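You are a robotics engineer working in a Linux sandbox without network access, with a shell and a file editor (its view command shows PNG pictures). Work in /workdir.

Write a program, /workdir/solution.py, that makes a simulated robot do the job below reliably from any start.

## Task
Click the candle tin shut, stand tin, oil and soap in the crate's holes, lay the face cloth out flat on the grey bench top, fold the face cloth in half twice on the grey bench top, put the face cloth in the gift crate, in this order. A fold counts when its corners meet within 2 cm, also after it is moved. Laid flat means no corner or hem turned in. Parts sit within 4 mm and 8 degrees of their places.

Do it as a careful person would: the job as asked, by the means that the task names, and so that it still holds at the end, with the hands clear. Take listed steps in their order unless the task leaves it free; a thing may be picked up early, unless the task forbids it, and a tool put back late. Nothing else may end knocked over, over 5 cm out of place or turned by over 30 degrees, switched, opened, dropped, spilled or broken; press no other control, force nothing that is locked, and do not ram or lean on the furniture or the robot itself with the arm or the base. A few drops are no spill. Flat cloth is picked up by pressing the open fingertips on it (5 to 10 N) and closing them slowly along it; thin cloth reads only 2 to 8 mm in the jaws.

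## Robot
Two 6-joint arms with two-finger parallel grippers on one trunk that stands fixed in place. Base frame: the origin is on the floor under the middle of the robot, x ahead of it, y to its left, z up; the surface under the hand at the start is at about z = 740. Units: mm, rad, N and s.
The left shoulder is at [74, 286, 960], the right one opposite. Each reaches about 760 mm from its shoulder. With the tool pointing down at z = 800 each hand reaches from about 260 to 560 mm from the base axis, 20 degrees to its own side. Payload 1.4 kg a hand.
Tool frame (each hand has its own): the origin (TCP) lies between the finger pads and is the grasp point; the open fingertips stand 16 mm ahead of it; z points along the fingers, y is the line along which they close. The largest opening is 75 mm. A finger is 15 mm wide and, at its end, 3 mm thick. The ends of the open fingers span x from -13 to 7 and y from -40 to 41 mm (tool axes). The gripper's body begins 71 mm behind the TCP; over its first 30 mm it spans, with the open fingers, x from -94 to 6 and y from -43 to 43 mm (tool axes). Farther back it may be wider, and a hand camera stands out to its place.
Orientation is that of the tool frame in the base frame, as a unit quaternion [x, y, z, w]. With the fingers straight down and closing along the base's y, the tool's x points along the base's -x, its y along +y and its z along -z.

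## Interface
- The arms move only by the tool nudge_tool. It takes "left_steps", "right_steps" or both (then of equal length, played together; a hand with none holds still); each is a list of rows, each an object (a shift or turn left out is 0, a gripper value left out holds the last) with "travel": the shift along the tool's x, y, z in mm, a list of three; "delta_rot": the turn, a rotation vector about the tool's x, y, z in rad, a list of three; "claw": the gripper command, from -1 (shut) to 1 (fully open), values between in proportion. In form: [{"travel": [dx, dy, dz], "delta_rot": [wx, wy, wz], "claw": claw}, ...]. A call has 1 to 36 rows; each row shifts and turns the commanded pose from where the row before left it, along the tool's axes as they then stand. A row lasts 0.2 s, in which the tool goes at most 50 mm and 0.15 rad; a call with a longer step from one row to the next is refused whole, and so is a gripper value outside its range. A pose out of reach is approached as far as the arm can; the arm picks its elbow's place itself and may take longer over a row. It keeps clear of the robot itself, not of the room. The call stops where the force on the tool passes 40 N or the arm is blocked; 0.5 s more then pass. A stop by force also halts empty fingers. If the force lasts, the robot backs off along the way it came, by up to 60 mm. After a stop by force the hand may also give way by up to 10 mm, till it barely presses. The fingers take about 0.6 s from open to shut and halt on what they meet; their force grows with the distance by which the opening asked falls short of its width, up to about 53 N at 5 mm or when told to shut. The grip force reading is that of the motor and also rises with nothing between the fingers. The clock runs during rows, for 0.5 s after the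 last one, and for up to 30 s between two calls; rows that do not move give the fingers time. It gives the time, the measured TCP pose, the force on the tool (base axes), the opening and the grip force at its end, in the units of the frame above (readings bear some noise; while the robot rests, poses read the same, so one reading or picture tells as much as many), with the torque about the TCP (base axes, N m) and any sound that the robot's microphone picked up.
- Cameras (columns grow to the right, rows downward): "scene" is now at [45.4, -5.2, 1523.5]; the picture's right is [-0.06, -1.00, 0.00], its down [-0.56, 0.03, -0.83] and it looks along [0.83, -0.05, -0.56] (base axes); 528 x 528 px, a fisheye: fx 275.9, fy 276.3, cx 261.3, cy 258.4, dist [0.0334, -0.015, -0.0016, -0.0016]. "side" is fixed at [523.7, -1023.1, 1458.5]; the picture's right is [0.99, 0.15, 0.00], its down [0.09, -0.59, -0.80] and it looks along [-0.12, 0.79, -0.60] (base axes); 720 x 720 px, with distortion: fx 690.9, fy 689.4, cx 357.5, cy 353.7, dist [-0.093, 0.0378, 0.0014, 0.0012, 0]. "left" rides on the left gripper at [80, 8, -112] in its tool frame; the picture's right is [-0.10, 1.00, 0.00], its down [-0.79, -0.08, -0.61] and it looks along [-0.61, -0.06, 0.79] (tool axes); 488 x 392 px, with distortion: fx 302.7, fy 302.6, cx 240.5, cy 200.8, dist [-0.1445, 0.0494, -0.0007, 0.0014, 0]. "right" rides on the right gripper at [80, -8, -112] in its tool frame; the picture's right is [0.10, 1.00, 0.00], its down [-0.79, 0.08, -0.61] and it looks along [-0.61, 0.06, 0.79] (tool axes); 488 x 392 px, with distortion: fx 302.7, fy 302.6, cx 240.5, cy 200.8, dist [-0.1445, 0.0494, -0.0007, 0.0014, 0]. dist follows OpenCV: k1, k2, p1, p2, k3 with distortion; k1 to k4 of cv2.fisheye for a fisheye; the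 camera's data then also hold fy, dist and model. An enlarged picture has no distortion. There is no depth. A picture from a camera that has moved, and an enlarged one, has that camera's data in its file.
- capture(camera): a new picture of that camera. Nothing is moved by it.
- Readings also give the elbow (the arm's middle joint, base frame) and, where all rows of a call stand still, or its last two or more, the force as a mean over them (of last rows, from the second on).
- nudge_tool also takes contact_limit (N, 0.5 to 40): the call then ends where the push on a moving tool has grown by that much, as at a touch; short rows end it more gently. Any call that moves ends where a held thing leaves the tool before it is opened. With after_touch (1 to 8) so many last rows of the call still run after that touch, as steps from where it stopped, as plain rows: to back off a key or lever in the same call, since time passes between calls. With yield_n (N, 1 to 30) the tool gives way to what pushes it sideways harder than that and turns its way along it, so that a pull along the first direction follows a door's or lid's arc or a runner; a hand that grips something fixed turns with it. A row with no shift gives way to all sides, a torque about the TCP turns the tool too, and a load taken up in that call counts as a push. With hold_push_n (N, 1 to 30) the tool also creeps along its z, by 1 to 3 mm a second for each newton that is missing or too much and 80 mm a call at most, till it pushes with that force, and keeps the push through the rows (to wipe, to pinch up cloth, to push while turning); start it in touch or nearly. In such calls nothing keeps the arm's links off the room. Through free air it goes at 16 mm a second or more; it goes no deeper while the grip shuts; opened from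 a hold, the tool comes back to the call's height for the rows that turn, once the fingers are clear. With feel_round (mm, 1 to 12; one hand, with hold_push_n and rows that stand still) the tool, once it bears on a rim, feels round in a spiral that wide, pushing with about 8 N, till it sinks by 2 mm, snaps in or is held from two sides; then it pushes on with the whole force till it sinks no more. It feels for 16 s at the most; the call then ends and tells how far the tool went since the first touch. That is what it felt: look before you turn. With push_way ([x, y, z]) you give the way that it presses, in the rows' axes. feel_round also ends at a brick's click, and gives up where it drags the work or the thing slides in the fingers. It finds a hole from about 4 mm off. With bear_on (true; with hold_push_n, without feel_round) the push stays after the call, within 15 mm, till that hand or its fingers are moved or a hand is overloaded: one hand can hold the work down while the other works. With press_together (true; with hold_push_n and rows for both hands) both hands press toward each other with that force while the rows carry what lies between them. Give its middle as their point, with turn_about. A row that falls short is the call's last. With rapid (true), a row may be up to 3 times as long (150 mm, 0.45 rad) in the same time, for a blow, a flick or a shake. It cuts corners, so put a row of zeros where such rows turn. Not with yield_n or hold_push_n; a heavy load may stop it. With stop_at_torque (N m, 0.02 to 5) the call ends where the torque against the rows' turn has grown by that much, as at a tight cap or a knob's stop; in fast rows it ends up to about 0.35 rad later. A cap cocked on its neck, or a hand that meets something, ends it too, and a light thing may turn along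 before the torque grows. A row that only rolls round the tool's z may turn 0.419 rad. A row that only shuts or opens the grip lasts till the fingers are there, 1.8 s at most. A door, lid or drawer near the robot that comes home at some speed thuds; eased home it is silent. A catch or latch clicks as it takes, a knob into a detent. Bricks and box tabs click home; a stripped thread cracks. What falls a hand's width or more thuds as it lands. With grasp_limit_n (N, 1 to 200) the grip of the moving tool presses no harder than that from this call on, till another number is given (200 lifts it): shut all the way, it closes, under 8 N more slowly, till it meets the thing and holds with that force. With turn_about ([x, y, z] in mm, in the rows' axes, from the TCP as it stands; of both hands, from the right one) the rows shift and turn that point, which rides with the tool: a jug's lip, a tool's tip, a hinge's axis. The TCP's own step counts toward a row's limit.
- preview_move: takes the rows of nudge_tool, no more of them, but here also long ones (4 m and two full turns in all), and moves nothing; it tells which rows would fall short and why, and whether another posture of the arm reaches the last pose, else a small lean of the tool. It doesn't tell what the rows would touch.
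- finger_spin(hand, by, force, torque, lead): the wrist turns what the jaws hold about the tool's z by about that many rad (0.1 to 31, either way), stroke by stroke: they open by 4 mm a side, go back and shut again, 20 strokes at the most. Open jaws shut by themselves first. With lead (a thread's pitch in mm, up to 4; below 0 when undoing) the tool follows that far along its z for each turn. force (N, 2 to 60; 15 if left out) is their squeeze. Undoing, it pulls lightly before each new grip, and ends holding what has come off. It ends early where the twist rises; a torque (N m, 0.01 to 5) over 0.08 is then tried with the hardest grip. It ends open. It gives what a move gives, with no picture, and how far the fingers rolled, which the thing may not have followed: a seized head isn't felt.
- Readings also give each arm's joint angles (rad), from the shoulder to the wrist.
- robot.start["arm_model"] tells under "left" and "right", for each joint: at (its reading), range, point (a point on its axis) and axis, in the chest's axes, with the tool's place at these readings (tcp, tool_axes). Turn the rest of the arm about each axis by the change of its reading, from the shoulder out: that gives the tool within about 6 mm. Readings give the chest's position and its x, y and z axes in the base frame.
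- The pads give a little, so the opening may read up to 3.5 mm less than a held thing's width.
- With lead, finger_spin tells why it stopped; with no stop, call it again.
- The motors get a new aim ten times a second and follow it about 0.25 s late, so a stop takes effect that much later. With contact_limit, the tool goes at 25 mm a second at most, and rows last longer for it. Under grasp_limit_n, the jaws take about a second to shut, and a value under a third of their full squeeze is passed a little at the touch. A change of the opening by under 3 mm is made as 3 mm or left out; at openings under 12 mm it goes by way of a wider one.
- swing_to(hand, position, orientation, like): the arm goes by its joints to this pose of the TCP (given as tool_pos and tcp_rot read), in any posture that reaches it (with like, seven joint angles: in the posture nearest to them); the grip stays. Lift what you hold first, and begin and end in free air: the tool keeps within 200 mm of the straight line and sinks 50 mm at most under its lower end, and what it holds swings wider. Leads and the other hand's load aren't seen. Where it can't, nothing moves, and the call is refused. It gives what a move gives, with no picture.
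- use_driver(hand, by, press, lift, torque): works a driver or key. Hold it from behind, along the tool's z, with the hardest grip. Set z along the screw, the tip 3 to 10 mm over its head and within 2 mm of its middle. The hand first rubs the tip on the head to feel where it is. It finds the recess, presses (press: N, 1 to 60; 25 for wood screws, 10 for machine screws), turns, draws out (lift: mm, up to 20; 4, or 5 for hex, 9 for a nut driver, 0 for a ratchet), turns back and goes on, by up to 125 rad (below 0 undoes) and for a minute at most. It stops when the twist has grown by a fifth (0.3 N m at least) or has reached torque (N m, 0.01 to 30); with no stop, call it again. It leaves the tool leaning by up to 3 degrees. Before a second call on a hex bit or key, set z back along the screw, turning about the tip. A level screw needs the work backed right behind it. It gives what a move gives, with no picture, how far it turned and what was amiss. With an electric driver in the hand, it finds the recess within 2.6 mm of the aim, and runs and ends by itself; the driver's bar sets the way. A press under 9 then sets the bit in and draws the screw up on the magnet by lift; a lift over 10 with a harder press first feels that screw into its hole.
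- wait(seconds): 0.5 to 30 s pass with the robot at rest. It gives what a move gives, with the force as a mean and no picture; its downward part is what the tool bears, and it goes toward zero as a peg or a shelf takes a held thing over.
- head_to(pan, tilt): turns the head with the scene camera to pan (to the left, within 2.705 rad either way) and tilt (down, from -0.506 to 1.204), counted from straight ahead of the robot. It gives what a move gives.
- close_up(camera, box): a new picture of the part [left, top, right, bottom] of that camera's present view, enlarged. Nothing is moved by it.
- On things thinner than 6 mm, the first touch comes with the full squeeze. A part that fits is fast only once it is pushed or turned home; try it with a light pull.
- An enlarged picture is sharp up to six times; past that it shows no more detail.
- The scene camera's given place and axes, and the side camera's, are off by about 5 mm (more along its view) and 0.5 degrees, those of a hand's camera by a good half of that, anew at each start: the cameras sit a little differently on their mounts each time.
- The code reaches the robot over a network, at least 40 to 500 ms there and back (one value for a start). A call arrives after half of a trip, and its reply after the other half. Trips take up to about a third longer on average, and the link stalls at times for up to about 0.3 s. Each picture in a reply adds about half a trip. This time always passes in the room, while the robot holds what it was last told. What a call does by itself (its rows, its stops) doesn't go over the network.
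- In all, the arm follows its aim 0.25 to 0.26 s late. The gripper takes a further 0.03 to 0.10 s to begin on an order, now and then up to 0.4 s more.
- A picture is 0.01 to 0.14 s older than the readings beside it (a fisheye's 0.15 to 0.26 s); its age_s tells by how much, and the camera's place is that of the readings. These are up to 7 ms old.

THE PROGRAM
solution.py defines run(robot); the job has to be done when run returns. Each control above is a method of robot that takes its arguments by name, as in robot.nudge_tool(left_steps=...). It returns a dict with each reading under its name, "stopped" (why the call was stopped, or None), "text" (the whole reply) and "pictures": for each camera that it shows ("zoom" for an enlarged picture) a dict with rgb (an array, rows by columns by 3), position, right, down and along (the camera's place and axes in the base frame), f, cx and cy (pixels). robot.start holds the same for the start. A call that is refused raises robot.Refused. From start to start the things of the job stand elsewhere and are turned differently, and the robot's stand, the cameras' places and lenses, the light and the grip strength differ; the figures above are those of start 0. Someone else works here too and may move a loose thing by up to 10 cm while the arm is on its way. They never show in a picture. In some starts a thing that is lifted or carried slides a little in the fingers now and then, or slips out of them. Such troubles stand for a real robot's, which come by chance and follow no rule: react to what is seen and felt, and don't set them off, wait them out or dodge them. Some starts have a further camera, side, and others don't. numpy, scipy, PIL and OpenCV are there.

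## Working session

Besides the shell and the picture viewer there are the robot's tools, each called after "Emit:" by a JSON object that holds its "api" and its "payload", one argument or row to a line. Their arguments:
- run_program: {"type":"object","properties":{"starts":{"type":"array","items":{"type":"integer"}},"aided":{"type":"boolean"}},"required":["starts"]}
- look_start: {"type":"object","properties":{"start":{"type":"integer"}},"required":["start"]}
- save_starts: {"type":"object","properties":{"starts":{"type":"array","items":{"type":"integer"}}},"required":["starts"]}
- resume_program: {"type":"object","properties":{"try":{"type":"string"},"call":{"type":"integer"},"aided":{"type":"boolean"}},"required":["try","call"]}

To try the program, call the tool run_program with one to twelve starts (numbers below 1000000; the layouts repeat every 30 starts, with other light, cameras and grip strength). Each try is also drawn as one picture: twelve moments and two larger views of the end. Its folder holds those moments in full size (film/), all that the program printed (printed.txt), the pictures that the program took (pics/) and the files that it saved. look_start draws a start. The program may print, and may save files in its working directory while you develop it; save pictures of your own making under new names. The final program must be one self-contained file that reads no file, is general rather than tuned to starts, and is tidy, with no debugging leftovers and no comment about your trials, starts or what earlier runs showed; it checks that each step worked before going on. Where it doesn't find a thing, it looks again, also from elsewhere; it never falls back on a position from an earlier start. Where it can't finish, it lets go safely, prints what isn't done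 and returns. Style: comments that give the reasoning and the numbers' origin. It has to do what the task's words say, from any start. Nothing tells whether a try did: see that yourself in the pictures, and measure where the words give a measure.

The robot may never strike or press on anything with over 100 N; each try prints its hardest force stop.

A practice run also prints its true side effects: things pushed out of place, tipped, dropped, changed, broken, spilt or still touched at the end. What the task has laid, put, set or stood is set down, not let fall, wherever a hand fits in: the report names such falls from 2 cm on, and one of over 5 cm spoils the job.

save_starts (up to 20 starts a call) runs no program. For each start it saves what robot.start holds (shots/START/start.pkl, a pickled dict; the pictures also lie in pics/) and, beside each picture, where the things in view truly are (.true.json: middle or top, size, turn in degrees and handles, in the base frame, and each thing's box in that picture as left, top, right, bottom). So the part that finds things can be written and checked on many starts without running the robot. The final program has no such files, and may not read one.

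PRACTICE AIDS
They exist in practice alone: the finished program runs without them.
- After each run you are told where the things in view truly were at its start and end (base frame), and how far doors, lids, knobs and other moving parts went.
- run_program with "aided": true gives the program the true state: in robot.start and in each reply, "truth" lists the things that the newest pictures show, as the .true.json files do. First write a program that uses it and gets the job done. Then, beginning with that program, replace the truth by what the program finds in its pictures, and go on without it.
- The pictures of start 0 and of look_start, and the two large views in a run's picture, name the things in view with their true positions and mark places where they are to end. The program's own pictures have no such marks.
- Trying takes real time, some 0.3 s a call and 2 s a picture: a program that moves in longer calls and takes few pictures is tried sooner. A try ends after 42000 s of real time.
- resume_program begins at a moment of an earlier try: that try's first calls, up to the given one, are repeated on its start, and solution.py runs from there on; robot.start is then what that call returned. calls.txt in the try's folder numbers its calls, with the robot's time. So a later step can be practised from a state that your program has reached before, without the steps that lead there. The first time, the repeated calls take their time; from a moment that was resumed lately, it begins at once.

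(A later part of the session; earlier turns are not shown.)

```bash
cd /workdir && cat src/65_cloth_work.py && cat dev/c10.py
```

```text
# ---------------------------------------------------- laying the cloth flat
SQUARE = [(-15, -150), (285, -150), (285, 150), (-15, 150)]        # the flat cloth, from its held hem
INSET = 13.0            # a pinch this far from a hem has its outer finger on the bench beside it
UNROLL = (12, 3, 4)     # the drift with which such a pinch is let go


def pair_costs(rig, frames, free):
    """What it costs the two hands to hold a hem that runs through each frame."""
    return sum(np.min([holding(arm, frames, (0, 132 * arm.side), R, free, 0.0, 0.08)[1] for R, _ in closing_along(0)], 0)
               for arm in rig.arms)


def flat_sites(rig):
    """Places for the flat cloth, and their costs: those of folding it there, away from the robot."""
    sites = free_sites(rig, SQUARE, [(350, -150), (350, 150)], 3000)
    frames = np.array([sites @ pose([135, 0, 0], turn(2, k * QUARTER)) for k in range(4)])
    frames = frames[np.argmax(frames[..., 0, 0], 0), np.arange(len(sites))]
    costs = pair_costs(rig, frames @ pose([-125, 0, 0]), 0.0) + pair_costs(rig, frames @ pose([115, 0, 0]), 1.0)
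    costs += 3 * abs(yaw_of(frames) + 0.1) + norm(frames[:, :2, 3] - (400, 180)) / 60
    best = np.argsort(costs)[:min(np.isfinite(costs).sum(), 700)]
    if not len(best):
        raise Trouble("there is no room on the bench for the cloth within both hands' reach")
    return sites[best], costs[best]


def corner_spot(corner, hem, reach):
    """Where to pinch a corner, next to its edge `hem`, with fingertips that stand within `reach`."""
    inward = np.array([-hem[1], hem[0]]) * (1 if hem is corner.first else -1)
    if corner.angle < 1.1:          # a narrow tip is simply taken between the fingers
        return corner.xy + (reach + 8) * hem + 12 * inward
    return corner.xy + reach * (hem / np.tan(min(corner.angle, 2.0) / 2) + inward)


def hem_pairs(outline):
    """Pairs of corners with what may be a hem between them, each with its merit. One of them may
    be turned under: that still opens the cloth far enough to show a better hem."""
    pairs = []
    for a, b in permutations(outline.corners, 2):
        length, edge = norm(b.xy - a.xy), outline.edge(a.index, b.index)
        bow = abs(cross2(edge - a.xy, unit(b.xy - a.xy))).max()
        if CLOTH - 90 < length < CLOTH + 15 and bow < 38:
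            merit = np.clip(sorted((a.merit, b.merit)), -1, 2.5) @ (0.6, 0.4)
            if outline.area > 0.8 * CLOTH ** 2:
                merit -= abs(a.angle - QUARTER) + abs(b.angle - QUARTER)
            pairs.append((merit - bow / 25 - max(CLOTH - 15 - length, 0) / 50, a, b))
    return pairs


def plan_hem_lay(rig, outline, a, b, sites, costs, across=0.2):
    """Both hands take a hem by its corners, let the cloth hang and draw it out over the bench."""
    opening = 38.0 if outline.area > 0.8 * CLOTH ** 2 else 33.0
    spots = [corner_spot(a, a.first, opening / 2 + 5), corner_spot(b, b.second, opening / 2 + 5)]
    start = standing(np.mean(spots, 0), bearing(spots[1] - spots[0]) + QUARTER)
    half = norm(spots[1] - spots[0]) / 2
    # The ridge that a pinch raises takes some cloth; wrinkles in the hem give some back.
    wide = half - 8 + np.clip((CLOTH - norm(b.xy - a.xy)) / 2, 0, 6)
    grips = closing_along(0) + closing_along(QUARTER, across)       # it buckles badly on the bias
    pinches = [Pinch((0, side * half), (0, side * wide), grips, opening) for side in (1, -1)]
    # The hands travel farther than they sink, so that the cloth is drawn taut behind them.
    lay = [(325, 330), (320, 285), (265, 240), (185, 160), (110, 82), (55, 30), (22, 10), (0, 2)]
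    return plan_carry(rig, start, pinches, [(5, 40), (60, 180), (90, 320)],
                      sites, costs + 0.5 * (sites[:, 0, 0] > 0), lay, 0.6)


def plan_turn_over(rig, a, b, sites, costs):
    """Takes a hem of the open cloth and lays it out upside down. The hem's flap then lies on top,
    where it unrolls by itself, and the next hem to be taken is the other one."""
    start = edge_frame(a.xy, b.xy) @ pose([INSET, 0, 0])
    half = norm(b.xy - a.xy) / 2 - 16
    pinches = [Pinch((0, side * half), (0, side * (half + 2)), closing_along(0), 36.0) for side in (1, -1)]
    lay = [(-315, 320), (-310, 275), (-255, 230), (-178, 155), (-105, 82), (-52, 36), (-20, 20), (0, 14)]
    sites = sites @ pose([29, 0, 0], turn(2, np.pi))
    swerve = abs(wrap(yaw_of(sites) - yaw_of(start)))
    return plan_carry(rig, start, pinches, [(5, 40), (50, 180), (60, 315)], sites, costs + 0.5 * swerve, lay, 0.3)


def plan_corner_lay(rig, corner, home, askew, clearance=22):
    """One hand lets the cloth hang from a corner. Drawn out sideways from there it lies doubled
    along its diagonal, as a triangle with two hems free."""
    inward = unit(corner.first + corner.second)
    start = standing(corner.xy + 29 * inward, bearing(inward))
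    grips = closing_along(QUARTER, askew) + closing_along(QUARTER / 2, 0.5) + closing_along(-QUARTER / 2, 0.5)
    plans = []
    for side in (1, -1):        # the side of the track on which the triangle's apex comes to lie
        sites = free_sites(rig, [(-20, 0), (255, 125 * side), (385, -135 * side)], [(440, -70), (440, 70)], 3000, clearance)
        costs = norm(apply(sites, [(200, 0, 0)])[:, 0, :2] - home) / 100 + 1 - side * sites[:, :2, 1] @ unit(home)
        best, yaw = np.argsort(costs)[:200], -side * QUARTER
        lay = [(420, 410, yaw), (420, 350, yaw), (330, 220, yaw), (220, 110, 0.9 * yaw), (100, 35, 0.7 * yaw), (0, 8, 0.5 * yaw)]
        plans.append(plan_carry(rig, start, [Pinch((0, 0), (0, 0), grips, 36.0)],
                                [(5, 40), (60, 200), (100, 400)], sites[best], costs[best], lay))
    return cheapest(plans)


def smooth_corners(rig, outline):
    """Strokes the ends of the shortest hem apart, where pinches have left it wrinkled."""
    k = np.argmin(outline.sides)
    points = np.roll(outline.rim[outline.quad], -k, 0)
    for corner, other, beyond in (points[[0, 1, 3]], points[[1, 0, 2]]):
        out = unit(corner - other)
        stroke(rig, corner - 14 * out + 12 * unit(beyond - corner), out * ((CLOTH - outline.sides[k]) / 2 + 4), LAYER)


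def lay_flat(rig, rng):
    """Lays the cloth out again and again until it is seen to lie flat: by a hem if one shows, else
    by a corner. A little chance in the choice keeps it from repeating a move that leads nowhere."""
    sites, costs = flat_sites(rig)
    home, last, stuck, area = apply(sites[0], (135, 0, 0))[:2], np.zeros(2), 0, 0.0
    smoothed = missed = False
    for _ in range(16):
        outline = look_at_cloth(rig)
        if outline.lies_flat():
            return outline
        budget()  #D
        smoothed = not smoothed and outline.lies_flat(40)
        stuck = stuck + 1 if abs(outline.area - area) < 0.08 * CLOTH ** 2 else 0
        area, carry = outline.area, None
        try:
            if smoothed:
                smooth_corners(rig, outline)
                continue
            opened, drift = area > 0.8 * CLOTH ** 2, (0, 14, 0)
            pairs = [(merit + rng.normal(0, 0.1 + 0.2 * min(stuck, 2)) - 2 * (norm((a.xy + b.xy) / 2 - last) < 90), a, b)
                     for merit, a, b in hem_pairs(outline)]
            for merit, a, b in sorted(pairs, key=lambda pair: -pair[0])[:4]:
                if carry is None and opened and merit > -1.3:
                    carry = plan_turn_over(rig, a, b, sites, costs)
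                    drift = UNROLL if carry else drift
                    log("turn over", a.xy, b.xy, merit, bool(carry))  #D
                if carry is None and merit > -1.3 and (stuck < 2 or opened):
                    carry = plan_hem_lay(rig, outline, a, b, sites, costs)
                    log("hem", a.xy, b.xy, merit, bool(carry))  #D
            # Hung from any point, the cloth's lowest point is a real corner: so the far end comes next.
            for corner in sorted(outline.corners, key=lambda c: rng.normal(0, 0.2) - c.merit + 2 * (norm(c.xy - last) < 60))[:5]:
                if carry is None:
                    carry, stuck = plan_corner_lay(rig, corner, home, 1.0 * missed), 0
                    log("corner", corner.xy, corner.merit, bool(carry))  #D
            if carry is None:
                break
            log_carry(carry)  #D
            carry.run(drift)
            last, missed = carry.site[:2, 3], False
        except Trouble as trouble:
            log("trouble", trouble)  #D
            missed = not missed
    raise Trouble("the cloth would not lie flat")


# -------------------------------------------------------- folding the cloth

def middle_of(edge):
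    return edge[np.argmin(abs(norm(edge - edge[0]) - norm(edge - edge[-1])))]


def tilted_along(line):
    """Grips whose jaws close along a line, at several tilts; the carry keeps the one it begins with."""
    return [(tool(line + way, tilt), 0.4 * abs(tilt)) for way in (QUARTER, -QUARTER) for tilt in (0, 0.25, 0.5, 0.7)]


def edge_frame(left, right):
    return standing((left + right) / 2, bearing(left - right) - QUARTER)


def near_first(outline):
    """The four corners, anticlockwise from the left end of the edge that is nearest to the robot."""
    return np.roll(outline.rim[outline.quad], -np.argmin([middle_of(edge)[0] for edge in outline.edges]), 0)


def plan_first_fold(rig, corners, drag, aside):
    """Draws the cloth so far towards the robot, then lifts its near hem over to the far one, in an
    arc so low that it drags no more. Held 60 mm high, the hem reaches 22 mm less far."""
    a, b, c, d = corners
    half = norm(a - b) / 2 - 16
    pinches = [Pinch((0, y * half), (0, y * (half + 1)), tilted_along(0), 36.0) for y in (1, -1)]
    lift = [(0, 30), (min(22 - drag, 0), 60)] if drag else [(22, 30)]
    lift += [(62 - drag, 75), (110 - drag, 90)]
    return plan_carry(rig, edge_frame(a, b) @ pose([INSET, 0, 0]), pinches, lift,
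                      (edge_frame(d, c) @ pose([-60 - drag, aside, 0]))[None], np.zeros(1), [(-62, 74), (-22, 43), (0, 18)])


def fold_once(rig, outline, aside=0.0, drift=UNROLL):
    """Both hands carry the near hem over to the far one. The pinch drags the cloth by a varying
    amount, so each hand looks at its far corner before it lets go."""
    a, b, c, d = corners = near_first(outline)
    ahead, left = edge_frame(d, c)[:2, :2].T
    # The second fold needs the strip's middle within about 450 mm, and all of it on the bench.
    room = min((apply(inv(rig.bench), at_height([a + d, b + c], 0) / 2)[:, 0].min() + BENCH[0] - 30)
               / (ahead @ rig.bench[:2, 0]), (c + d)[0] / 2 - 75 - 450)
    drags = [drag for drag in np.arange(min(room, 130), 25, -25)] + [0]
    carry, drag = next(((carry, drag) for drag in drags for carry in [plan_first_fold(rig, corners, drag, aside)] if carry),
                       (None, 0))
    if carry is None:
        raise Trouble("the hands cannot fold the cloth where it lies")
    log("drag", drag)  #D

    def aim():
        misses = []
        for arm, corner in zip(rig.arms, (d, c)):
            view = rig.hand_view(arm)
            corner = lying_corner(view, corner - (11 + drag) * ahead, ahead, arm.side * left)
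            save_view(rig, view, "f1_hand", corner=corner)  #D
            # The unrolled corner comes to lie 40 mm ahead of the fingertips and 15 mm outside them.
            misses.append(np.array([ahead, left]) @ (corner - fingertips(arm.T)[:2]) - (40, 15 * arm.side - aside))
        misses = np.array(misses)
        log("aim", misses.ravel())  #D
        sideways = misses[:, 1].mean()
        misses[:, 1] = sideways + np.clip(misses[:, 1] - sideways, -2, 2)       # the hem does not stretch
        rig.move({arm: shifted(arm.T, at_height(miss @ (ahead, left), 0)) for arm, miss in zip(rig.arms, misses)}, 5)

    watch(rig, carry, "f1", edge_frame(d, c) @ pose([-drag, 0, 0]), (a, b, c, d))  #D
    carry.run(drift, aim=aim)


def plan_second_fold(rig, outline, side, inside=70.0, slide=30.0):
    """Plans to carry the strip's left end (side +1) or right end (-1) over to the other. Gives the
    plan, and the open corners at the end that is taken and at the other."""
    a, b, c, d = near_first(outline)
    taken, other = (d, c) if side > 0 else (c, d)
    hem = standing(taken, bearing(other - taken))
    start = hem @ pose([0, -side * inside, 0])
    site = start @ pose([norm(other - taken) - 25, 0, 0])
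    for back in (0.6, 0.4, 0.2, 0.02):       # leaning back at the end, as far as the arm reaches
        plan = plan_scoop(rig, start, [site], *turning_over(norm(other - taken) - 25, back), 44.0, 1.05, slide)
        if plan:
            plan.back, plan.cost = back, plan.cost - back
            return plan, taken, other
    return None, taken, other


def turning_over(span, back):
    """The rows that lift a scooped edge, from 20 mm within it, and that lay it down upside down."""
    return ([(20, 26, 0, 1.05), (0.16 * span, 55, 0, 0.75), (0.32 * span, 88, 0, 0.2), (0.52 * span, 105, 0, -0.5 * back)],
            [(-0.28 * span, 86, 0, -back), (-0.1 * span, 52, 0, -back), (0, 28, 0, -back)])


def fold_again(rig, scoop, taken, other, side, slack=6.0):
    """The finger shoves the strip before it gets under, so it is drawn taut again, and where its
    other end then lies tells how much of it is within the jaws."""
    arm, start = scoop.arm, scoop.start
    ahead, outward = start[:2, 0], side * start[:2, 1]
    watch(rig, scoop, "f2", standing(other, yaw_of(start)))  #D
    try:
        scoop.pinch()
        trace(rig, "shut")  #D
        lift, lay = turning_over(norm(other - taken) - 25, scoop.back)
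        rig.move({arm: scoop.riding(stations(start, [(8, 24, 0, 1.05)]))}, 8, rest=1)
        trace(rig, "taut")  #D
        view = rig.close_view(at_height(other - 60 * ahead, TABLE), 150)
        corner = lying_corner(view, other - 10 * ahead, ahead, outward, 2 * LAYER)
        save_view(rig, view, "f2_head", corner=corner)  #D
        within = norm(other - taken) - (corner - fingertips(arm.T)[:2]) @ ahead
        log("within", within, "corner moved", np.array([ahead, outward]) @ (corner - other))  #D
        site = shifted(start, at_height(corner - taken - (within + slack) * ahead, 0))
        scoop.lead(lift, site, lay).follow(0, None)
        trace(rig, "laid")  #D
    finally:
        scoop.let_go()


def plan_stow(rig, outline, side, sites, inside=60.0, lean=1.05, hangs=(0.35, 0.7), push=0.0):
    """Takes the stack by its open end, which lies opposite to the side that was carried over. The
    hand leans as far at the end, and comes as low, as the crate's walls let it."""
    a, b, c, d = near_first(outline)
    corner, folded = (c, b) if side > 0 else (d, a)
    start = standing(corner + inside * unit(folded - corner), bearing(folded - corner) - side * QUARTER)
    sites = [site @ pose([-48, -side * (75 - inside), 0]) for site in sites]
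    for (last, level), hang in product(((0.7, 24), (0.5, 24), (0.7, 34), (0.5, 34), (0.3, 30), (0.5, 44)), hangs):
        lift = [(50, 55, 0, lean), (65, 125, 0, (lean + hang) / 2), (80, 215, 0, hang)]
        ahead = 45 * np.sin(hang) - 15          # how much farther ahead the leaning hand lets it hang
        lay = [(122 - ahead, 215, 0, hang), (122 - ahead, 175, 0, hang), (118 - ahead, 138, 0, hang),
               (85 - ahead / 2, 110, 0, (2 * hang + last) / 3), (45, 78, 0, last), (10 - push, level + 24, 0, last)]
        lay += [(-push, level + 6, 0, last)] * bool(push) + [(0, level, 0, last)]
        plan = plan_scoop(rig, start, sites, lift, lay, 50.0, lean, 38.0)
        if plan:
            plan.back = (last, level, hang)  #D
            return plan


def stow(rig, scoop):
    try:
        scoop.pinch()
        trace(rig, "shut")  #D
        scoop.follow(0, scoop.top)
        trace(rig, "hung")  #D
        scoop.follow(scoop.top, None)
        trace(rig, "laid")  #D
    finally:
        scoop.let_go()
def cycle(rig,o,rng,n):
    side=DEBUG['side']=1; DEBUG['hand']=('f2 down','f2 laid','st down','st laid'); DEBUG['head']=('f2 laid',)
    fold_once(rig,o,aside=-5.); o=look_at_cloth(rig,2); trace(rig,'after'); cp(rig,'half%d'%n,idx=DEBUG['idx'])
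    P=dict(inside=float(rng.choice([65,75])),slide=float(rng.choice([26,36]))); log('VAR2',P)
    plan,taken,other=plan_second_fold(rig,o,side,**P)
    if plan is None: return log('no second fold')
    fold_again(rig,plan,taken,other,side); o=look_at_cloth(rig,4); trace(rig,'after'); cp(rig,'quarter%d'%n,idx=DEBUG['idx'])
    C=true_corners(rig)[:,:2]
    if norm(C[:,None]-C).max()>45 and 'dry' not in DEBUG: return
    P=dict(inside=float(rng.choice([50,65])),lean=float(rng.choice([1.05,1.17])),push=float(rng.choice([0,18])),hangs=[(.35,.7),(.7,)][rng.integers(2)]); log('VAR3',P)
    plan=plan_stow(rig,o,side,[rig.places[CRATE]@pose(BAY,turn(2,k*QUARTER)) for k in range(4)],**P) if wall()>DEBUG['bay'] else None; inbay=bool(plan)
    if plan is None:
        sites=free_sites(rig,[(-95,-95),(95,-95),(95,95),(-95,95)],[(-130,0),(110,0)],3000); sites=sites[np.argsort(norm(sites[:,:2,3]-(440,0))/100+abs(yaw_of(sites)-1.))[:40:5]]
        plan=plan_stow(rig,o,side,sites,**P)
    if plan is None: return log('no stow')
    watch(rig,plan,'st',plan.start); stow(rig,plan); o=look_at_cloth(rig,4,TABLE+5*inbay); trace(rig,'after'); log('inbay',inbay)
    return inbay
def run(robot):
    DEBUG['wall']=2800; DEBUG['bay']=1900
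    if STATE: rig=restore(robot); rig.note(rig.robot.wait(seconds=.5)); rng=np.random.default_rng(0)
    else: rig=Rig(robot); survey(rig); place_items(rig); cp(rig,'cal'); rng=np.random.default_rng(variant('c10'))
    for n in range(4):
        o=lay_flat(rig,rng); cp(rig,'flat%d'%n)
        try:
            if cycle(rig,o,rng,n): break
        except Exception: log(traceback.format_exc()); DEBUG.pop('frame',0)
        if 'dry' in DEBUG: break
```

Emit:
{"api": "run_program", "payload": {
  "starts": [0,3,13,24],
  "aided": true
}}

```text
start 0: the program ran to its end; ended at 406 s after 216 calls; force stops 0; side effects: none; picture: runs/030_start0/film.png
truly, at the start (base frame, mm): gift crate middle [620.0, -352.0, 760.0], turned 7.0 degrees; copper candle tin middle [496.0, -80.0, 765.0], turned -51.0 degrees; bath oil bottle middle [429.0, -222.0, 778.0], turned 119.0 degrees; soap cube middle [397.0, -542.0, 757.0], turned -177.0 degrees; copper tin lid middle [398.0, -325.0, 746.0], turned -107.0 degrees; face cloth middle [575.0, 29.0, 762.0], its own corners [[608.0, 85.0, 743.0], [513.0, 42.0, 743.0], [528.0, -123.0, 743.0], [637.0, 88.0, 743.0]], 32% lying open; grey bench top top [573.0, -50.0, 740.0], turned -90.0 degrees; gift crate top [583.0, -357.0, 745.0], turned 7.0 degrees
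truly, at the end (base frame, mm): gift crate middle [634.0, -357.0, 760.0], turned 10.0 degrees; copper candle tin middle [721.0, -282.0, 770.0], turned -161.0 degrees; bath oil bottle middle [731.0, -348.0, 783.0], turned 129.0 degrees; soap cube middle [404.0, -544.0, 757.0], turned -176.0 degrees; copper tin lid middle [721.0, -282.0, 791.0], turned 143.0 degrees; face cloth middle [576.0, 29.0, 762.0], its own corners [[608.0, 85.0, 743.0], [513.0, 42.0, 743.0], [534.0, -122.0, 743.0], [637.0, 88.0, 743.0]], 32% lying open; grey bench top top [573.0, -50.0, 740.0], turned -90.0 degrees; gift crate top [596.0, -363.0, 745.0], turned 10.0 degrees

start 3: the program ran to its end; ended at 236 s after 161 calls; force stops 0; side effects: none; picture: runs/030_start3/film.png
truly, at the start (base frame, mm): gift crate middle [523.0, -332.0, 760.0], turned 133.0 degrees; copper candle tin middle [259.0, -358.0, 765.0], turned -14.0 degrees; bath oil bottle middle [231.0, -285.0, 778.0], turned 8.0 degrees; soap cube middle [276.0, -484.0, 757.0], turned -59.0 degrees; copper tin lid middle [298.0, -268.0, 746.0], turned -83.0 degrees; face cloth middle [462.0, 2.0, 765.0], its own corners [[470.0, 77.0, 743.0], [416.0, -7.0, 743.0], [492.0, -147.0, 743.0], [484.0, 78.0, 743.0]], 28% lying open; gift crate top [549.0, -360.0, 745.0], turned 133.0 degrees
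truly, at the end (base frame, mm): gift crate middle [523.0, -332.0, 760.0], turned 133.0 degrees; copper candle tin middle [413.0, -302.0, 770.0], turned 49.0 degrees; bath oil bottle middle [461.0, -257.0, 783.0], turned -129.0 degrees; soap cube middle [505.0, -216.0, 762.0], turned -136.0 degrees; copper tin lid middle [413.0, -302.0, 791.0], turned 8.0 degrees; face cloth middle [462.0, 2.0, 765.0], its own corners [[470.0, 77.0, 743.0], [416.0, -7.0, 743.0], [492.0, -147.0, 743.0], [484.0, 78.0, 743.0]], 28% lying open; gift crate top [549.0, -360.0, 745.0], turned 133.0 degrees
done 234.8 763.8072431087494

start 13: the program ran to its end; ended at 410 s after 233 calls; force stops 0; side effects: none; picture: runs/030_start13/film.png
truly, at the start (base frame, mm): gift crate middle [630.0, -238.0, 760.0], turned -126.0 degrees; copper candle tin middle [512.0, 12.0, 765.0], turned -168.0 degrees; bath oil bottle middle [343.0, -402.0, 778.0], turned -151.0 degrees; soap cube middle [373.0, -312.0, 757.0], turned 54.0 degrees; copper tin lid middle [367.0, -204.0, 746.0], turned -159.0 degrees; face cloth middle [450.0, 103.0, 767.0], its own corners [[495.0, 150.0, 743.0], [397.0, 108.0, 743.0], [387.0, -40.0, 743.0], [522.0, 148.0, 743.0]], 28% lying open; grey bench top top [573.0, 50.0, 740.0], turned -90.0 degrees; gift crate top [652.0, -208.0, 745.0], turned -126.0 degrees
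truly, at the end (base frame, mm): gift crate middle [630.0, -238.0, 760.0], turned -126.0 degrees; copper candle tin middle [512.0, 12.0, 765.0], turned -168.0 degrees; bath oil bottle middle [343.0, -402.0, 778.0], turned -151.0 degrees; soap cube middle [373.0, -312.0, 757.0], turned 54.0 degrees; copper tin lid middle [393.0, -199.0, 746.0], turned -163.0 degrees; face cloth middle [450.0, 103.0, 767.0], its own corners [[495.0, 150.0, 743.0], [397.0, 108.0, 743.0], [387.0, -40.0, 743.0], [522.0, 148.0, 743.0]], 28% lying open; grey bench top top [573.0, 50.0, 740.0], turned -90.0 degrees; gift crate top [652.0, -208.0, 745.0], turned -126.0 degrees

start 24: the program ran to its end; ended at 333 s after 223 calls; force stops 0; side effects: none; picture: runs/030_start24/film.png
truly, at the start (base frame, mm): gift crate middle [711.0, -26.0, 760.0], turned -65.0 degrees; copper candle tin middle [319.0, 27.0, 765.0], turned 9.0 degrees; bath oil bottle middle [473.0, -190.0, 778.0], turned -10.0 degrees; soap cube middle [572.0, -288.0, 757.0], turned 57.0 degrees; copper tin lid middle [663.0, -267.0, 746.0], turned -39.0 degrees; face cloth middle [404.0, 92.0, 765.0], its own corners [[396.0, 156.0, 743.0], [360.0, 64.0, 743.0], [465.0, -54.0, 743.0], [411.0, 169.0, 743.0]], 30% lying open; gift crate top [696.0, 9.0, 745.0], turned -65.0 degrees
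truly, at the end (base frame, mm): gift crate middle [709.0, -36.0, 760.0], turned -67.0 degrees; copper candle tin middle [803.0, -103.0, 770.0], turned 37.0 degrees; bath oil bottle middle [742.0, -129.0, 783.0], turned -17.0 degrees; soap cube middle [688.0, -153.0, 762.0], turned -157.0 degrees; copper tin lid middle [803.0, -103.0, 791.0], turned 35.0 degrees; face cloth middle [404.0, 92.0, 765.0], its own corners [[396.0, 156.0, 743.0], [360.0, 64.0, 743.0], [464.0, -54.0, 743.0], [411.0, 169.0, 743.0]], 30% lying open; gift crate top [694.0, -1.0, 745.0], turned -67.0 degrees
done 332.5 1019.4326388835907
```

```bash
cd /workdir && for s in 0 13; do echo == $s; cut -c1-190 runs/030_start$s/log.txt | grep -v "^ *[0-9.]* *[0-9.]* *calib" | head -120; tail -5 runs/030_start$s/printed.txt; done
```

```text
== 0
   7.6 adjust: cost 0.51 of 42
  15.5 sight left [ 379.9  253.3 1119.2] [-88.9  31.5  22. ] crate [ 601.  -344.2  714.8] [7.6 3.3] 0.81 [0. 1.]
  15.5 adjust: cost 2.33 of 51
  19.4 sight left [ 495.9   36.9 1060.7] [-51.8  45.1 -13.5] crate [ 625.5 -350.9  744.3] [7.2 0.1] 0.86 [1. 1.]
  19.4 adjust: cost 7.42 of 63
  23.4 sight left [ 291.6  123.2 1087.8] [-55.   43.3  11.7] crate [ 626.2 -356.   735.8] [7.2 0.4] 0.81 [1. 1.]
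  23.4 adjust: cost 8.80 of 75
  27.1 sight left [ 332.6  -97.  1119.5] [-51.9  41.1   9.6] crate [ 628.6 -357.9  741.9] [7.4 0.3] 0.87 [1. 1.]
  27.1 adjust: cost 10.58 of 87
  30.9 sight left [ 185.6 -123.1 1078.7] [  3.8  34.2 -21.7] crate [ 626.3 -358.8  739.4] [7.2 0.5] 0.84 [1. 1.]
  30.9 adjust: cost 13.88 of 99
  42.2 sight right [ 368.8 -530.7 1005.3] [ 50.3  38.9 -17.8] crate [ 626.3 -356.4  739.6] [6.  0.9] 0.84 [1. 1.]
  42.2 adjust: cost 14.21 of 111
  46.6 sight right [ 311.9 -409.3 1102.2] [-17.   30.2  11.7] crate [ 629.7 -360.4  743.7] [6.8 0.5] 0.91 [1. 1.]
  46.6 adjust: cost 14.75 of 123
  50.5 sight right [ 544.8 -327.6 1030.7] [-54.4  15.4  16.7] crate [ 625.6 -358.3  739.2] [6.7 0.3] 0.91 [1. 1.]
  50.5 adjust: cost 16.52 of 135
  55.0 sight right [ 346.2 -289.3  981.7] [  9.4  36.5 -16.4] crate [ 626.2 -357.2  741.2] [7.  0.2] 0.88 [1. 1.]
  55.0 adjust: cost 17.39 of 147
  59.2 sight right [ 387.8 -100.6 1065.6] [-54.9  42.2  16.2] crate [ 623.5 -358.4  738.1] [6.9 0.6] 0.86 [1. 1.]
  59.2 adjust: cost 19.99 of 159
  67.1 crate [ 625.  -359.6  740. ] [7.1 0. ] 0.90 moved [-0.2 -0.1]
  67.1 locate oil [ 434.7 -228.1  740. ] [-0.2  0. ] score 0.90 share 0.40
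  67.1 locate oil [ 425.4 -215.4  753.8] [-30.6  90.   -7.8] score 0.59 share 0.10
  67.1 locate soap [ 400.1 -548.1  740. ] [2.8 0. ] score 1.18 share 0.70
  67.1 locate open tin [502.6 -86.7 740. ] [-0.3  0. ] score 1.04 share 0.57
  67.1 locate lid [504.  -86.7 740. ] [-0.9  0. ] score 0.71 share 0.25
  67.1 locate lid [ 402.6 -330.7  740. ] [0.4 0. ] score 1.14 share 0.70
  67.1    true open tin [-1.8 -1. ] [740.0, 790.0] 0
  67.1    true oil [-0.8 -1.7] [740.0, 816.0] 0
  67.1    true soap [ 2.1 -1.7] [740.0, 774.0] 0
  67.1    true lid [ 0.4 -2.1] [740.0, 753.0] 0
  73.5 CHECKPOINT cal call 48
  75.0 crate [ 625.  -359.6  740. ] [7.1 0. ] 0.90 moved [-0.  0.]
  75.0 transfer lid right [ 401.5 -330.7  759.2] [ 0.4  8.6 -0. ] -> [501.4 -86.7 799.2] [-0.3  8.6  0. ] 0.15
  80.3 locate lid [ 399.4 -330.9  741.1] [1.4 0. ] score 1.12 share 0.70
  87.5 gripped lid 55.30 off [ 0.3  1.3 -0.8] [-2.2 -0.5  0.8]
  89.5 hold lid 0.75 shift [-1.7  0.   0.2] lean 0.47 [0.2 0.1 0.3]
  92.8 hold lid 0.75 shift [0.1 0.5 0.1] lean 1.00 [0.2 0.1 0.3]
  92.8 locate open tin [501.4 -85.6 739.9] [-2.3  0. ] score 1.11 share 0.46
  92.8 seat open tin 0.78 shift [-1.2  1.1 -0.1] [-1.9  0. ]
 100.9 entered 3 [ 2.1 -1.2  1.2] [2.2 0.2 1.9]
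 102.4    stop: stopped in row 2 (right hand): the force on the tool changed by as much as was asked; the  [] 432.304908900795
 102.4 lowered lid [0.1 0.2 4.2] [-4.2 -1.4  0. ] 
 105.1 pushed 11 [-0.4  0.3 -3.4] [ 2.3  0.4 11. ] 
 107.9 pushed 18 [-1.1  0.2 -6. ] [-1.  -1.3 17.7] snap
 118.7 crate [ 625.  -359.6  740. ] [7.1 0. ] 0.91 moved [0. 0.]
 118.7 transfer tin right [492.4 -86.6 792.5] [-0.3 52.7  0. ] -> [ 706.9 -281.7  797.5] [-37.9  52.7   0. ] 0.92
 125.1 locate tin [505.4 -86.1 742.5] [0.6 0. ] score 0.88 share 0.41
 132.0 gripped tin 55.30 off [-0.6 -1.7 -0.5] [1.  0.2 1.4]
 133.8 hold tin 0.68 shift [ 0.1 -0.6  0.2] lean 0.46 [0.2 0.1 0.2]
 137.3 hold tin 0.63 shift [-0.   0.1  0.4] lean 0.67 [0.2 0.1 0.2]
 137.3 seat crate 0.79 shift [-0.3  0.6  1.6] [-0.4  0.3]
 145.4 entered 2 [ 7.6 -1.8  6.5] [-5.9 -0.7  0.9]
 146.9    stop: stopped in row 2 (right hand): the force on the tool changed by as much as was asked; the  [] 497.2055966674635
 146.9 lowered tin [-0.9  0.7 17. ] [1.5 0.9 0.9] snap
 148.9 hold tin 0.63 shift [-0.8  0.4 -0.7] lean 3.08 [0.2 0.1 0.1]
 148.9 seat crate 0.69 shift [ 1.4 -4.7  2.4] [0.3 1. ]
 158.0 entered 2 [4.7 1.9 5.8] [-3.5  0.3  1.8]
 159.9    stop: stopped in row 5 (right hand): the force on the tool changed by as much as was asked; the  [] 497.93041721177997
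 159.9 lowered tin [ 3.2 -0.2 15.4] [1.6 1.  2.2] snap
 162.1 hold tin 0.65 shift [-1.   0.6 -0.3] lean 1.37 [0.2 0.1 0.1]
 162.1 seat crate 0.69 shift [ 1.9 -4.7  2.6] [0.2 0.9]
 171.3 entered 2 [5.4 0.6 5.4] [-5.3 -0.4  1.9]
 173.3    stop: stopped in row 4 (right hand): the force on the tool changed by as much as was asked; the  [] 498.2437435256563
 173.3 lowered tin [ 2.6  0.7 15.5] [-1.3  0.8  1.6] snap
 175.5 hold tin 0.66 shift [-0.6  0.1 -0.2] lean 1.26 [0.2 0.1 0.1]
 175.5 seat crate 0.68 shift [ 2.1 -5.   2.6] [0.2 0.9]
 184.8 entered 2 [7.7 2.3 6.7] [-4.5 -0.7  0.7]
 186.3    stop: stopped in row 3 (right hand): the force on the tool changed by as much as was asked; the  [] 498.72524781950506
 186.3 lowered tin [ 0.3 -1.1 16.8] [2.8 1.5 1.7] snap
 191.4 hold tin 0.68 shift [-0.2  0.  -0.5] lean 0.76 [0.2 0.1 0.1]
 196.8    stop: stopped in row 6 (right hand): the force on the tool changed by as much as was asked; the  [] 387.7660563189105
 196.8 lowered tin [9.5 2.5 4.7] [ 0.3  1.2 -0.8] snap
 200.4 trouble the tin did not go into its place
 206.5 crate [ 626.4 -359.8  740. ] [6.8 0. ] 0.91 moved [ 1.4 -0.2]
 206.5 transfer tin right [511.  -93.2 792.5] [74.1 52.7  0. ] -> [ 708.6 -282.3  797.5] [-38.2  52.7   0. ] 0.92
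 213.7 locate tin [510.2 -79.7 743.3] [43.2  0. ] score 0.92 share 0.28
 220.7 gripped tin 55.80 off [-0.5  1.1  0.2] [ 0.   0.  -0.1]
 222.4 hold tin 0.28 shift [ 1.  -0.4  0.5] lean 0.59 [0.2 0.2 0.1]
 228.1 hold tin 0.52 shift [-2.  -2.  -0.4] lean 3.21 [0.2 0.2 0.1]
 228.1 seat crate 0.77 shift [-0.2 -2.   2.1] [-0.6  0.3]
 236.8 entered 2 [ 1.4 -1.   0.6] [-6.3  0.3 -0.7]
 238.8    stop: stopped in row 5 (right hand): the force on the tool changed by as much as was asked; the  [] 499.4331004253095
 238.8 lowered tin [-0.   0.6  0.6] [1.5 0.3 0.3] snap
 242.3 seated tin 0.64 [-0.6  3.4  1.2] 0.35
 249.3 crate [ 626.2 -359.8  740. ] [6.8 0. ] 0.89 moved [-0.2 -0.1]
 249.3 transfer oil right [ 425.6 -228.   791.1] [-0.2 48.1  0. ] -> [ 715.3 -356.2  796.1] [ 6.8 48.1  0. ] 0.84
 254.8 locate oil [ 437.2 -226.3  740.5] [-0.2  0. ] score 0.96 share 0.36
 262.7 gripped oil 26.50 off [ 1.4 -0.3 -1. ] [-1.5  0.5  2.1]
 264.4 hold oil 0.49 shift [-4.1 -0.5  1.4] lean 0.80 [0.8 0.1 0.1]
 267.8 hold oil 0.67 shift [-0.3 -1.1  0.6] lean 0.27 [0.7 0.1 0.1]
 267.8 seat crate 0.89 shift [0.3 1.8 1.9] [0.3 0.5]
 276.2 entered 2 [ 7.  -1.1  4.3] [-6.3  0.3  0.4]
 277.9    stop: stopped in row 4 (right hand): the force on the tool changed by as much as was asked; the  [] 517.2637068055634
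 277.9 lowered oil [ 3.7  1.6 17.5] [-2.1  1.1  0.7] snap
 279.8 hold oil 0.72 shift [-0.1  0.1 -0. ] lean 1.13 [0.7 0.1 0.1]
 279.8 seat crate 0.87 shift [ 0.5 -1.2  3.1] [0.  0.6]
 288.3 entered 2 [3.6 0.4 3.5] [-3.7 -0.1 -0.1]
 289.8    stop: stopped in row 3 (right hand): the force on the tool changed by as much as was asked; the  [] 517.7351162299643
 289.8 lowered oil [ 0.4 -0.8 16.7] [-4.6  0.1 -0.2] snap
 292.1 hold oil 0.72 shift [-0.5 -0.1 -0.4] lean 1.09 [0.7 0.1 0.1]
 292.1 seat crate 0.87 shift [ 0.5 -1.5  3.1] [-0.   0.6]
 300.7 entered 2 [ 4.9 -2.5  5. ] [-5.3  0.  -0.3]
 302.2    stop: stopped in row 3 (right hand): the force on the tool changed by as much as was asked; the  [] 517.3931627773702
 302.2 lowered oil [ 1.7  1.2 16.6] [ 2.5 -0.9  0.8] snap
 304.1 hold oil 0.72 shift [-0.8 -0.1 -0.5] lean 1.70 [0.7 0.1 0.1]
 304.1 seat crate 0.87 shift [ 0.5 -1.   3.3] [0.  0.6]
 313.2 entered 2 [1.  1.7 1.2] [-4.8 -0.1  0.5]
 315.2    stop: stopped in row 5 (right hand): the force on the tool changed by as much as was asked; the  [] 517.423177195549
 315.2 lowered oil [-1.5 -0.5  2. ] [ 4.2  0.  -0.8] snap
 319.1 seated oil 0.75 [ 0.4 -0.6 -0.4] 0.66
 325.7 crate [ 626.3 -359.9  740. ] [6.8 0. ] 0.90 moved [ 0.1 -0.1]
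 325.7 transfer soap right [ 390.  -548.6  775. ] [ 2.8 52.7  0. ] -> [ 721.3 -415.   780. ] [ 6.8 52.7  0. ] 1.25
 330.9 locate soap [ 397.5 -548.4  742.1] [3.4 0. ] score 1.14 share 0.79
 338.1 gripped soap 33.20 off [ 1.   0.5 -1.3] [-1.3  0.7  2.5]
 339.8 hold soap 0.64 shift [ 0.7 -0.3  0. ] lean 0.95 [0.4 0.2 0.1]
 343.6 hold soap 0.81 shift [-0.5 -0.1 -0.6] lean 1.64 [0.3 0.2 0.1]
 343.6 seat crate 0.83 shift [-0.4 -0.2  1.6] [0.1 0.4]
 352.5 entered 2 [ 5.7 -1.8  6.5] [ 1.8 -0.2  4.6]
== 13
   7.0 adjust: cost 1.57 of 42
  14.6 sight left [ 316.3  201.3 1102.7] [-75.1  37.9  19.2] crate [ 637.9 -255.1  768.5] [-124.2    3.7] 0.84 [1. 1.]
  14.6 adjust: cost 3.71 of 54
  18.6 sight left [ 473.5  -11.8 1079.8] [-62.4  38.5   7.3] crate [ 630.2 -239.2  740. ] [-126.     0.2] 0.93 [1. 1.]
  18.6 adjust: cost 4.76 of 66
  22.2 sight left [337.9 -40.3 985.3] [-47.9  39.3   7.7] crate [ 628.3 -240.5  741.4] [-125.8    0.2] 0.85 [1. 1.]
  22.2 adjust: cost 5.49 of 78
  25.9 sight left [ 177.7   74.7 1087.6] [-5.2 35.  -8.9] crate [ 623.9 -240.8  736.5] [-126.2    0.5] 0.87 [1. 1.]
  25.9 adjust: cost 6.90 of 90
  30.0 sight left [ 286.8 -164.4  984.7] [-25.6  34.6   4.3] crate [ 628.  -240.8  741.1] [-125.9    0.2] 0.84 [1. 1.]
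  30.0 adjust: cost 21.32 of 102
  42.2 sight right [ 407.  -462.1 1021.9] [ 67.7  29.4 -12.1] crate [ 626.  -233.   729.6] [-126.7    2.3] 0.91 [1. 1.]
  42.2 adjust: cost 38.25 of 114
  47.4 sight right [ 297.1 -405.6 1052.7] [-4.1 37.1  1.1] crate [ 638.6 -248.8  735.6] [-125.4    0.3] 0.92 [1. 1.]
  47.4 adjust: cost 60.53 of 126
  51.6 sight right [ 499.8 -225.6 1016.4] [-15.3  20.7  13.4] crate [ 633.9 -238.8  739.4] [-125.8    0.8] 0.98 [1. 1.]
  51.6 adjust: cost 65.62 of 138
  55.5 sight right [ 341.9 -225.9  982.2] [ 20.8  36.2 -16.4] crate [ 634.  -236.7  740.6] [-125.7    0.5] 0.87 [1. 1.]
  55.5 adjust: cost 68.28 of 150
  59.3 sight right [ 240.4 -147.1 1075.5] [-17.7  42.2   6.7] crate [ 631.  -239.1  738. ] [-125.9    0.7] 0.87 [1. 1.]
  59.3 adjust: cost 73.12 of 162
  66.7 crate [ 633.2 -239.   740. ] [-125.7    0. ] 0.94 moved [-0.2 -0. ]
  66.7 locate oil [ 347.1 -403.2  740. ] [0.1 0. ] score 0.89 share 0.54
  66.7 locate oil [ 334.3 -386.4  753.8] [-97.3  90.   45.4] score 0.63 share 0.29
  66.7 locate soap [ 376.3 -312.8  740. ] [-35.6   0. ] score 1.12 share 0.61
  66.7 locate open tin [ 353.6 -195.2  740. ] [2.2 0. ] score 0.71 share 0.25
  66.7 locate lid [ 370.1 -204.6  740. ] [0.7 0. ] score 1.17 share 0.72
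  66.7 locate open tin [258.9  16.2 740. ] [0. 0.] score 0.12
  66.7 locate open tin [516.4  11.8 740. ] [0.3 0. ] score 0.76 share 0.24
  66.7 locate open tin [254.2 489.7 740. ] [0. 0.] score 0.08
  77.8 locate open tin [278.6 -13.4 740. ] [0. 0.] score 0.35
  77.8 locate open tin [515.8  14.6 740. ] [1.9 0. ] score 1.04 share 0.48
  77.8    true open tin [-1.8 -4.2] [740.0, 790.0] 0
  77.8    true oil [-0.1 -1.2] [740.0, 816.0] 0
  77.8    true soap [ 0.3 -1.4] [740.0, 774.0] 0
  77.8    true lid [-0.  -1.7] [740.0, 753.0] 0
  85.5 CHECKPOINT cal call 55
  86.9 crate [ 633.  -239.2  740. ] [-125.7    0. ] 0.94 moved [-0.2 -0.1]
  86.9 transfer lid left [ 370.  -200.   759.3] [-89.3  30.9   0. ] -> [511.7  16.7 799.3] [-28.1  30.9   0. ] 0.74
  95.0 locate lid [ 365.  -204.9  741.1] [0.3 0. ] score 1.10 share 0.60
 101.9 gripped lid 55.20 off [-1.3  0.7 -0.3] [ 2.2 -3.7  0.3]
 103.7 hold lid 0.82 shift [ 0.3 -0.5  0.7] lean 0.27 [0.2 0.2 0.2]
 107.0 hold lid 0.62 shift [0.2 0.3 0.1] lean 0.35 [0.3 0.2 0.2]
 107.0 locate open tin [513.2  12.2 740. ] [1.9 0. ] score 0.39
 112.6 hold lid 0.83 shift [0.3 0.2 0.2] lean 0.45 [0.2 0.2 0.2]
 117.5    stop: stopped in row 4 (left hand): the force on the tool changed by as much as was asked; the c [] 240.97466940751508
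 117.5 lowered lid [-0.8  1.9  2.4] [ 0.9 -1.4 -0.7] 
 120.9 trouble the open tin is not where it was
 128.5 crate [ 633.  -239.2  740. ] [-125.7    0. ] 0.94 moved [-0.  0.]
 128.5 locate lid [ 375.8 -201.6  740. ] [0.5 0. ] score 1.17 share 0.72
 128.5 transfer lid left [ 375.8 -196.9  759.3] [-89.5  30.9   0. ] -> [511.7  16.7 799.3] [-28.1  30.9   0. ] 0.74
 137.4 locate lid [ 370.9 -202.   740.9] [0.8 0. ] score 1.12 share 0.56
 144.3 gripped lid 55.20 off [-1.2  0.8 -0.3] [ 3.2 -2.8  1.8]
 146.0 hold lid 0.85 shift [ 0.1 -0.4  0.4] lean 0.08 [0.2 0.2 0.2]
 149.4 hold lid 0.63 shift [0.5 0.6 0. ] lean 0.41 [0.3 0.2 0.2]
 149.4 locate open tin [513.4  12.4 740. ] [1.9 0. ] score 0.38
 154.9 hold lid 0.81 shift [-0.1  0.   0. ] lean 0.38 [0.2 0.2 0.2]
 159.7    stop: stopped in row 4 (left hand): the force on the tool changed by as much as was asked; the c [] 246.71889757991505
 159.7 lowered lid [-0.  -0.8  3. ] [-2.   2.4  0.4] 
 163.2 trouble the open tin is not where it was
 170.8 crate [ 633.  -239.2  740. ] [-125.7    0. ] 0.94 moved [-0.  0.]
 170.8 locate lid [ 383.1 -200.6  740. ] [0.8 0. ] score 1.15 share 0.72
 170.8 transfer lid left [ 383.1 -196.   759.3] [-89.2  30.9   0. ] -> [511.7  16.7 799.3] [-28.1  30.9   0. ] 0.74
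 179.7 locate lid [ 378.3 -201.2  740.9] [1. 0.] score 1.12 share 0.60
 186.2 gripped lid 55.20 off [-0.9  0.6 -0.2] [-2.3  3.1  0.2]
 187.9 hold lid 0.80 shift [ 0.5 -0.8  0.6] lean 0.29 [0.2 0.2 0.2]
 191.3 hold lid 0.60 shift [ 0.2  0.6 -0.2] lean 0.22 [0.3 0.2 0.2]
 191.3 locate open tin [513.4  13.  740. ] [1.9 0. ] score 0.38
 196.8 hold lid 0.83 shift [ 0.2 -0.3  0.3] lean 0.23 [0.2 0.2 0.2]
 202.1    stop: stopped in row 6 (left hand): the force on the tool changed by as much as was asked; the c [] 252.76836239068905
 202.1 lowered lid [-1.3 -0.5  1.4] [ 2.9 -2.   2. ] 
 205.6 trouble the open tin is not where it was
 213.1 crate [ 633.  -239.2  740. ] [-125.7    0. ] 0.94 moved [-0. -0.]
 213.1 locate lid [ 389.8 -198.9  740. ] [2.4 0. ] score 1.16 share 0.73
 213.1 transfer lid left [ 389.6 -194.3  759.3] [-87.6  30.9   0. ] -> [511.7  16.7 799.3] [-28.1  30.9   0. ] 0.74
 221.9 locate lid [ 384.6 -199.9  740.9] [2.8 0. ] score 1.11 share 0.59
 228.9 gripped lid 55.00 off [-0.8  0.9 -0.6] [ 0.5 -1.3 -0.3]
 230.7 hold lid 0.82 shift [0.2 0.8 0.1] lean 0.64 [0.2 0.2 0.2]
 234.0 hold lid 0.60 shift [0.3 0.3 0.3] lean 0.33 [0.4 0.2 0.3]
 234.0 locate open tin [512.7  12.6 740. ] [1.9 0. ] score 0.40
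 239.7 hold lid 0.79 shift [-0.2  0.4 -1. ] lean 0.18 [0.2 0.2 0.2]
 244.7    stop: stopped in row 5 (left hand): the force on the tool changed by as much as was asked; the c [] 257.5317513808245
 244.7 lowered lid [ 0.6 -0.6  3.8] [-0.3  1.8  0.5] 
 248.2 trouble the open tin is not where it was
 255.7 crate [ 633.  -239.2  740. ] [-125.7    0. ] 0.94 moved [ 0. -0.]
 255.7 transfer lid left [ 387.9 -195.6  759.3] [-57.4  30.9   0. ] -> [511.7  16.7 799.3] [-28.1  30.9   0. ] 0.74
 263.5 locate lid [ 395.1 -196.8  740.9] [-57.   0.] score 1.12 share 0.62
 270.5 gripped lid 54.60 off [ 0.7  1.7 -0.9] [-2.1  3.1  0.5]
 272.2 hold lid 0.79 shift [0.  0.  2.1] lean 0.48 [0.2 0.2 0.2]
 275.1 hold lid 0.65 shift [-0.1 -0.2  0.2] lean 0.46 [0.3 0.2 0.2]
 275.1 locate open tin [513.2  12.2 740. ] [1.9 0. ] score 0.34
 280.4 hold lid 0.77 shift [-0.6  0.3 -0.8] lean 0.36 [0.2 0.2 0.2]
 285.6    stop: stopped in row 6 (left hand): the force on the tool changed by as much as was asked; the c [] 235.97735559143382
 285.6 lowered lid [ 0.5 -0.8  1.1] [-0.1  1.3  1.6] 
 289.0 trouble the open tin is not where it was
 296.4 crate [ 633.  -239.2  740. ] [-125.7    0. ] 0.94 moved [-0.  0.]
 296.4 transfer lid left [ 389.5 -195.9  759.3] [-72.2  30.9   0. ] -> [511.7  16.7 799.3] [-28.1  30.9   0. ] 0.74
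 304.5 locate lid [ 391.8 -200.5  740.9] [-27.3   0. ] score 1.11 share 0.61
 311.2 gripped lid 55.20 off [-0.5 -0.6 -0.1] [-2.   2.9  0.1]
 312.9 hold lid 0.77 shift [-0.1  0.9  0.2] lean 0.94 [0.2 0.2 0.2]
 315.9 hold lid 0.63 shift [ 0.4  0.2 -0.3] lean 0.15 [0.3 0.2 0.2]
 315.9 locate open tin [513.1  12.6 740. ] [1.9 0. ] score 0.37
 321.2 hold lid 0.76 shift [-0.2  0.4 -0.1] lean 0.45 [0.2 0.2 0.2]
 326.4    stop: stopped in row 5 (left hand): the force on the tool changed by as much as was asked; the c [] 246.45017886984397
 326.4 lowered lid [-0.3 -0.3  1.9] [-1.4  2.4 -0.1] 
 329.8 trouble the open tin is not where it was
 337.1 crate [ 633.  -239.2  740. ] [-125.7    0. ] 0.94 moved [ 0. -0.]
 337.1 transfer lid left [ 387.2 -197.4  759.3] [-42.2  30.9   0. ] -> [511.7  16.7 799.3] [-28.1  30.9   0. ] 0.74
 345.2 locate lid [ 394.1 -199.3  740.8] [-41.7   0. ] score 1.12 share 0.62
 351.7 gripped lid 54.80 off [-0.2  0.7  0. ] [ 0.  -0.2  0.3]
 353.5 hold lid 0.75 shift [-1.5  1.3  1.4] lean 0.58 [0.2 0.2 0.2]
 356.4 hold lid 0.63 shift [0.7 0.7 0.1] lean 0.65 [0.3 0.2 0.2]
 356.4 locate open tin [512.7  12.6 740. ] [1.9 0. ] score 0.35
 361.8 hold lid 0.76 shift [-0.3 -0.2  0.3] lean 0.32 [0.3 0.2 0.2]
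 367.0    stop: stopped in row 6 (left hand): the force on the tool changed by as much as was asked; the c [] 222.395870446299
 367.0 lowered lid [-0.4 -0.5  1.5] [ 0.6 -1.4 -0.8] 
 370.4 trouble the open tin is not where it was
 377.8 crate [ 633.  -239.2  740. ] [-125.7    0. ] 0.94 moved [0. 0.]
 377.8 transfer lid left [ 388.8 -196.6  759.3] [-72.3  30.9   0. ] -> [511.7  16.7 799.3] [-28.1  30.9   0. ] 0.73
 385.8 locate lid [ 388.9 -202.3  741.4] [-12.6   0. ] score 1.11 share 0.62
```

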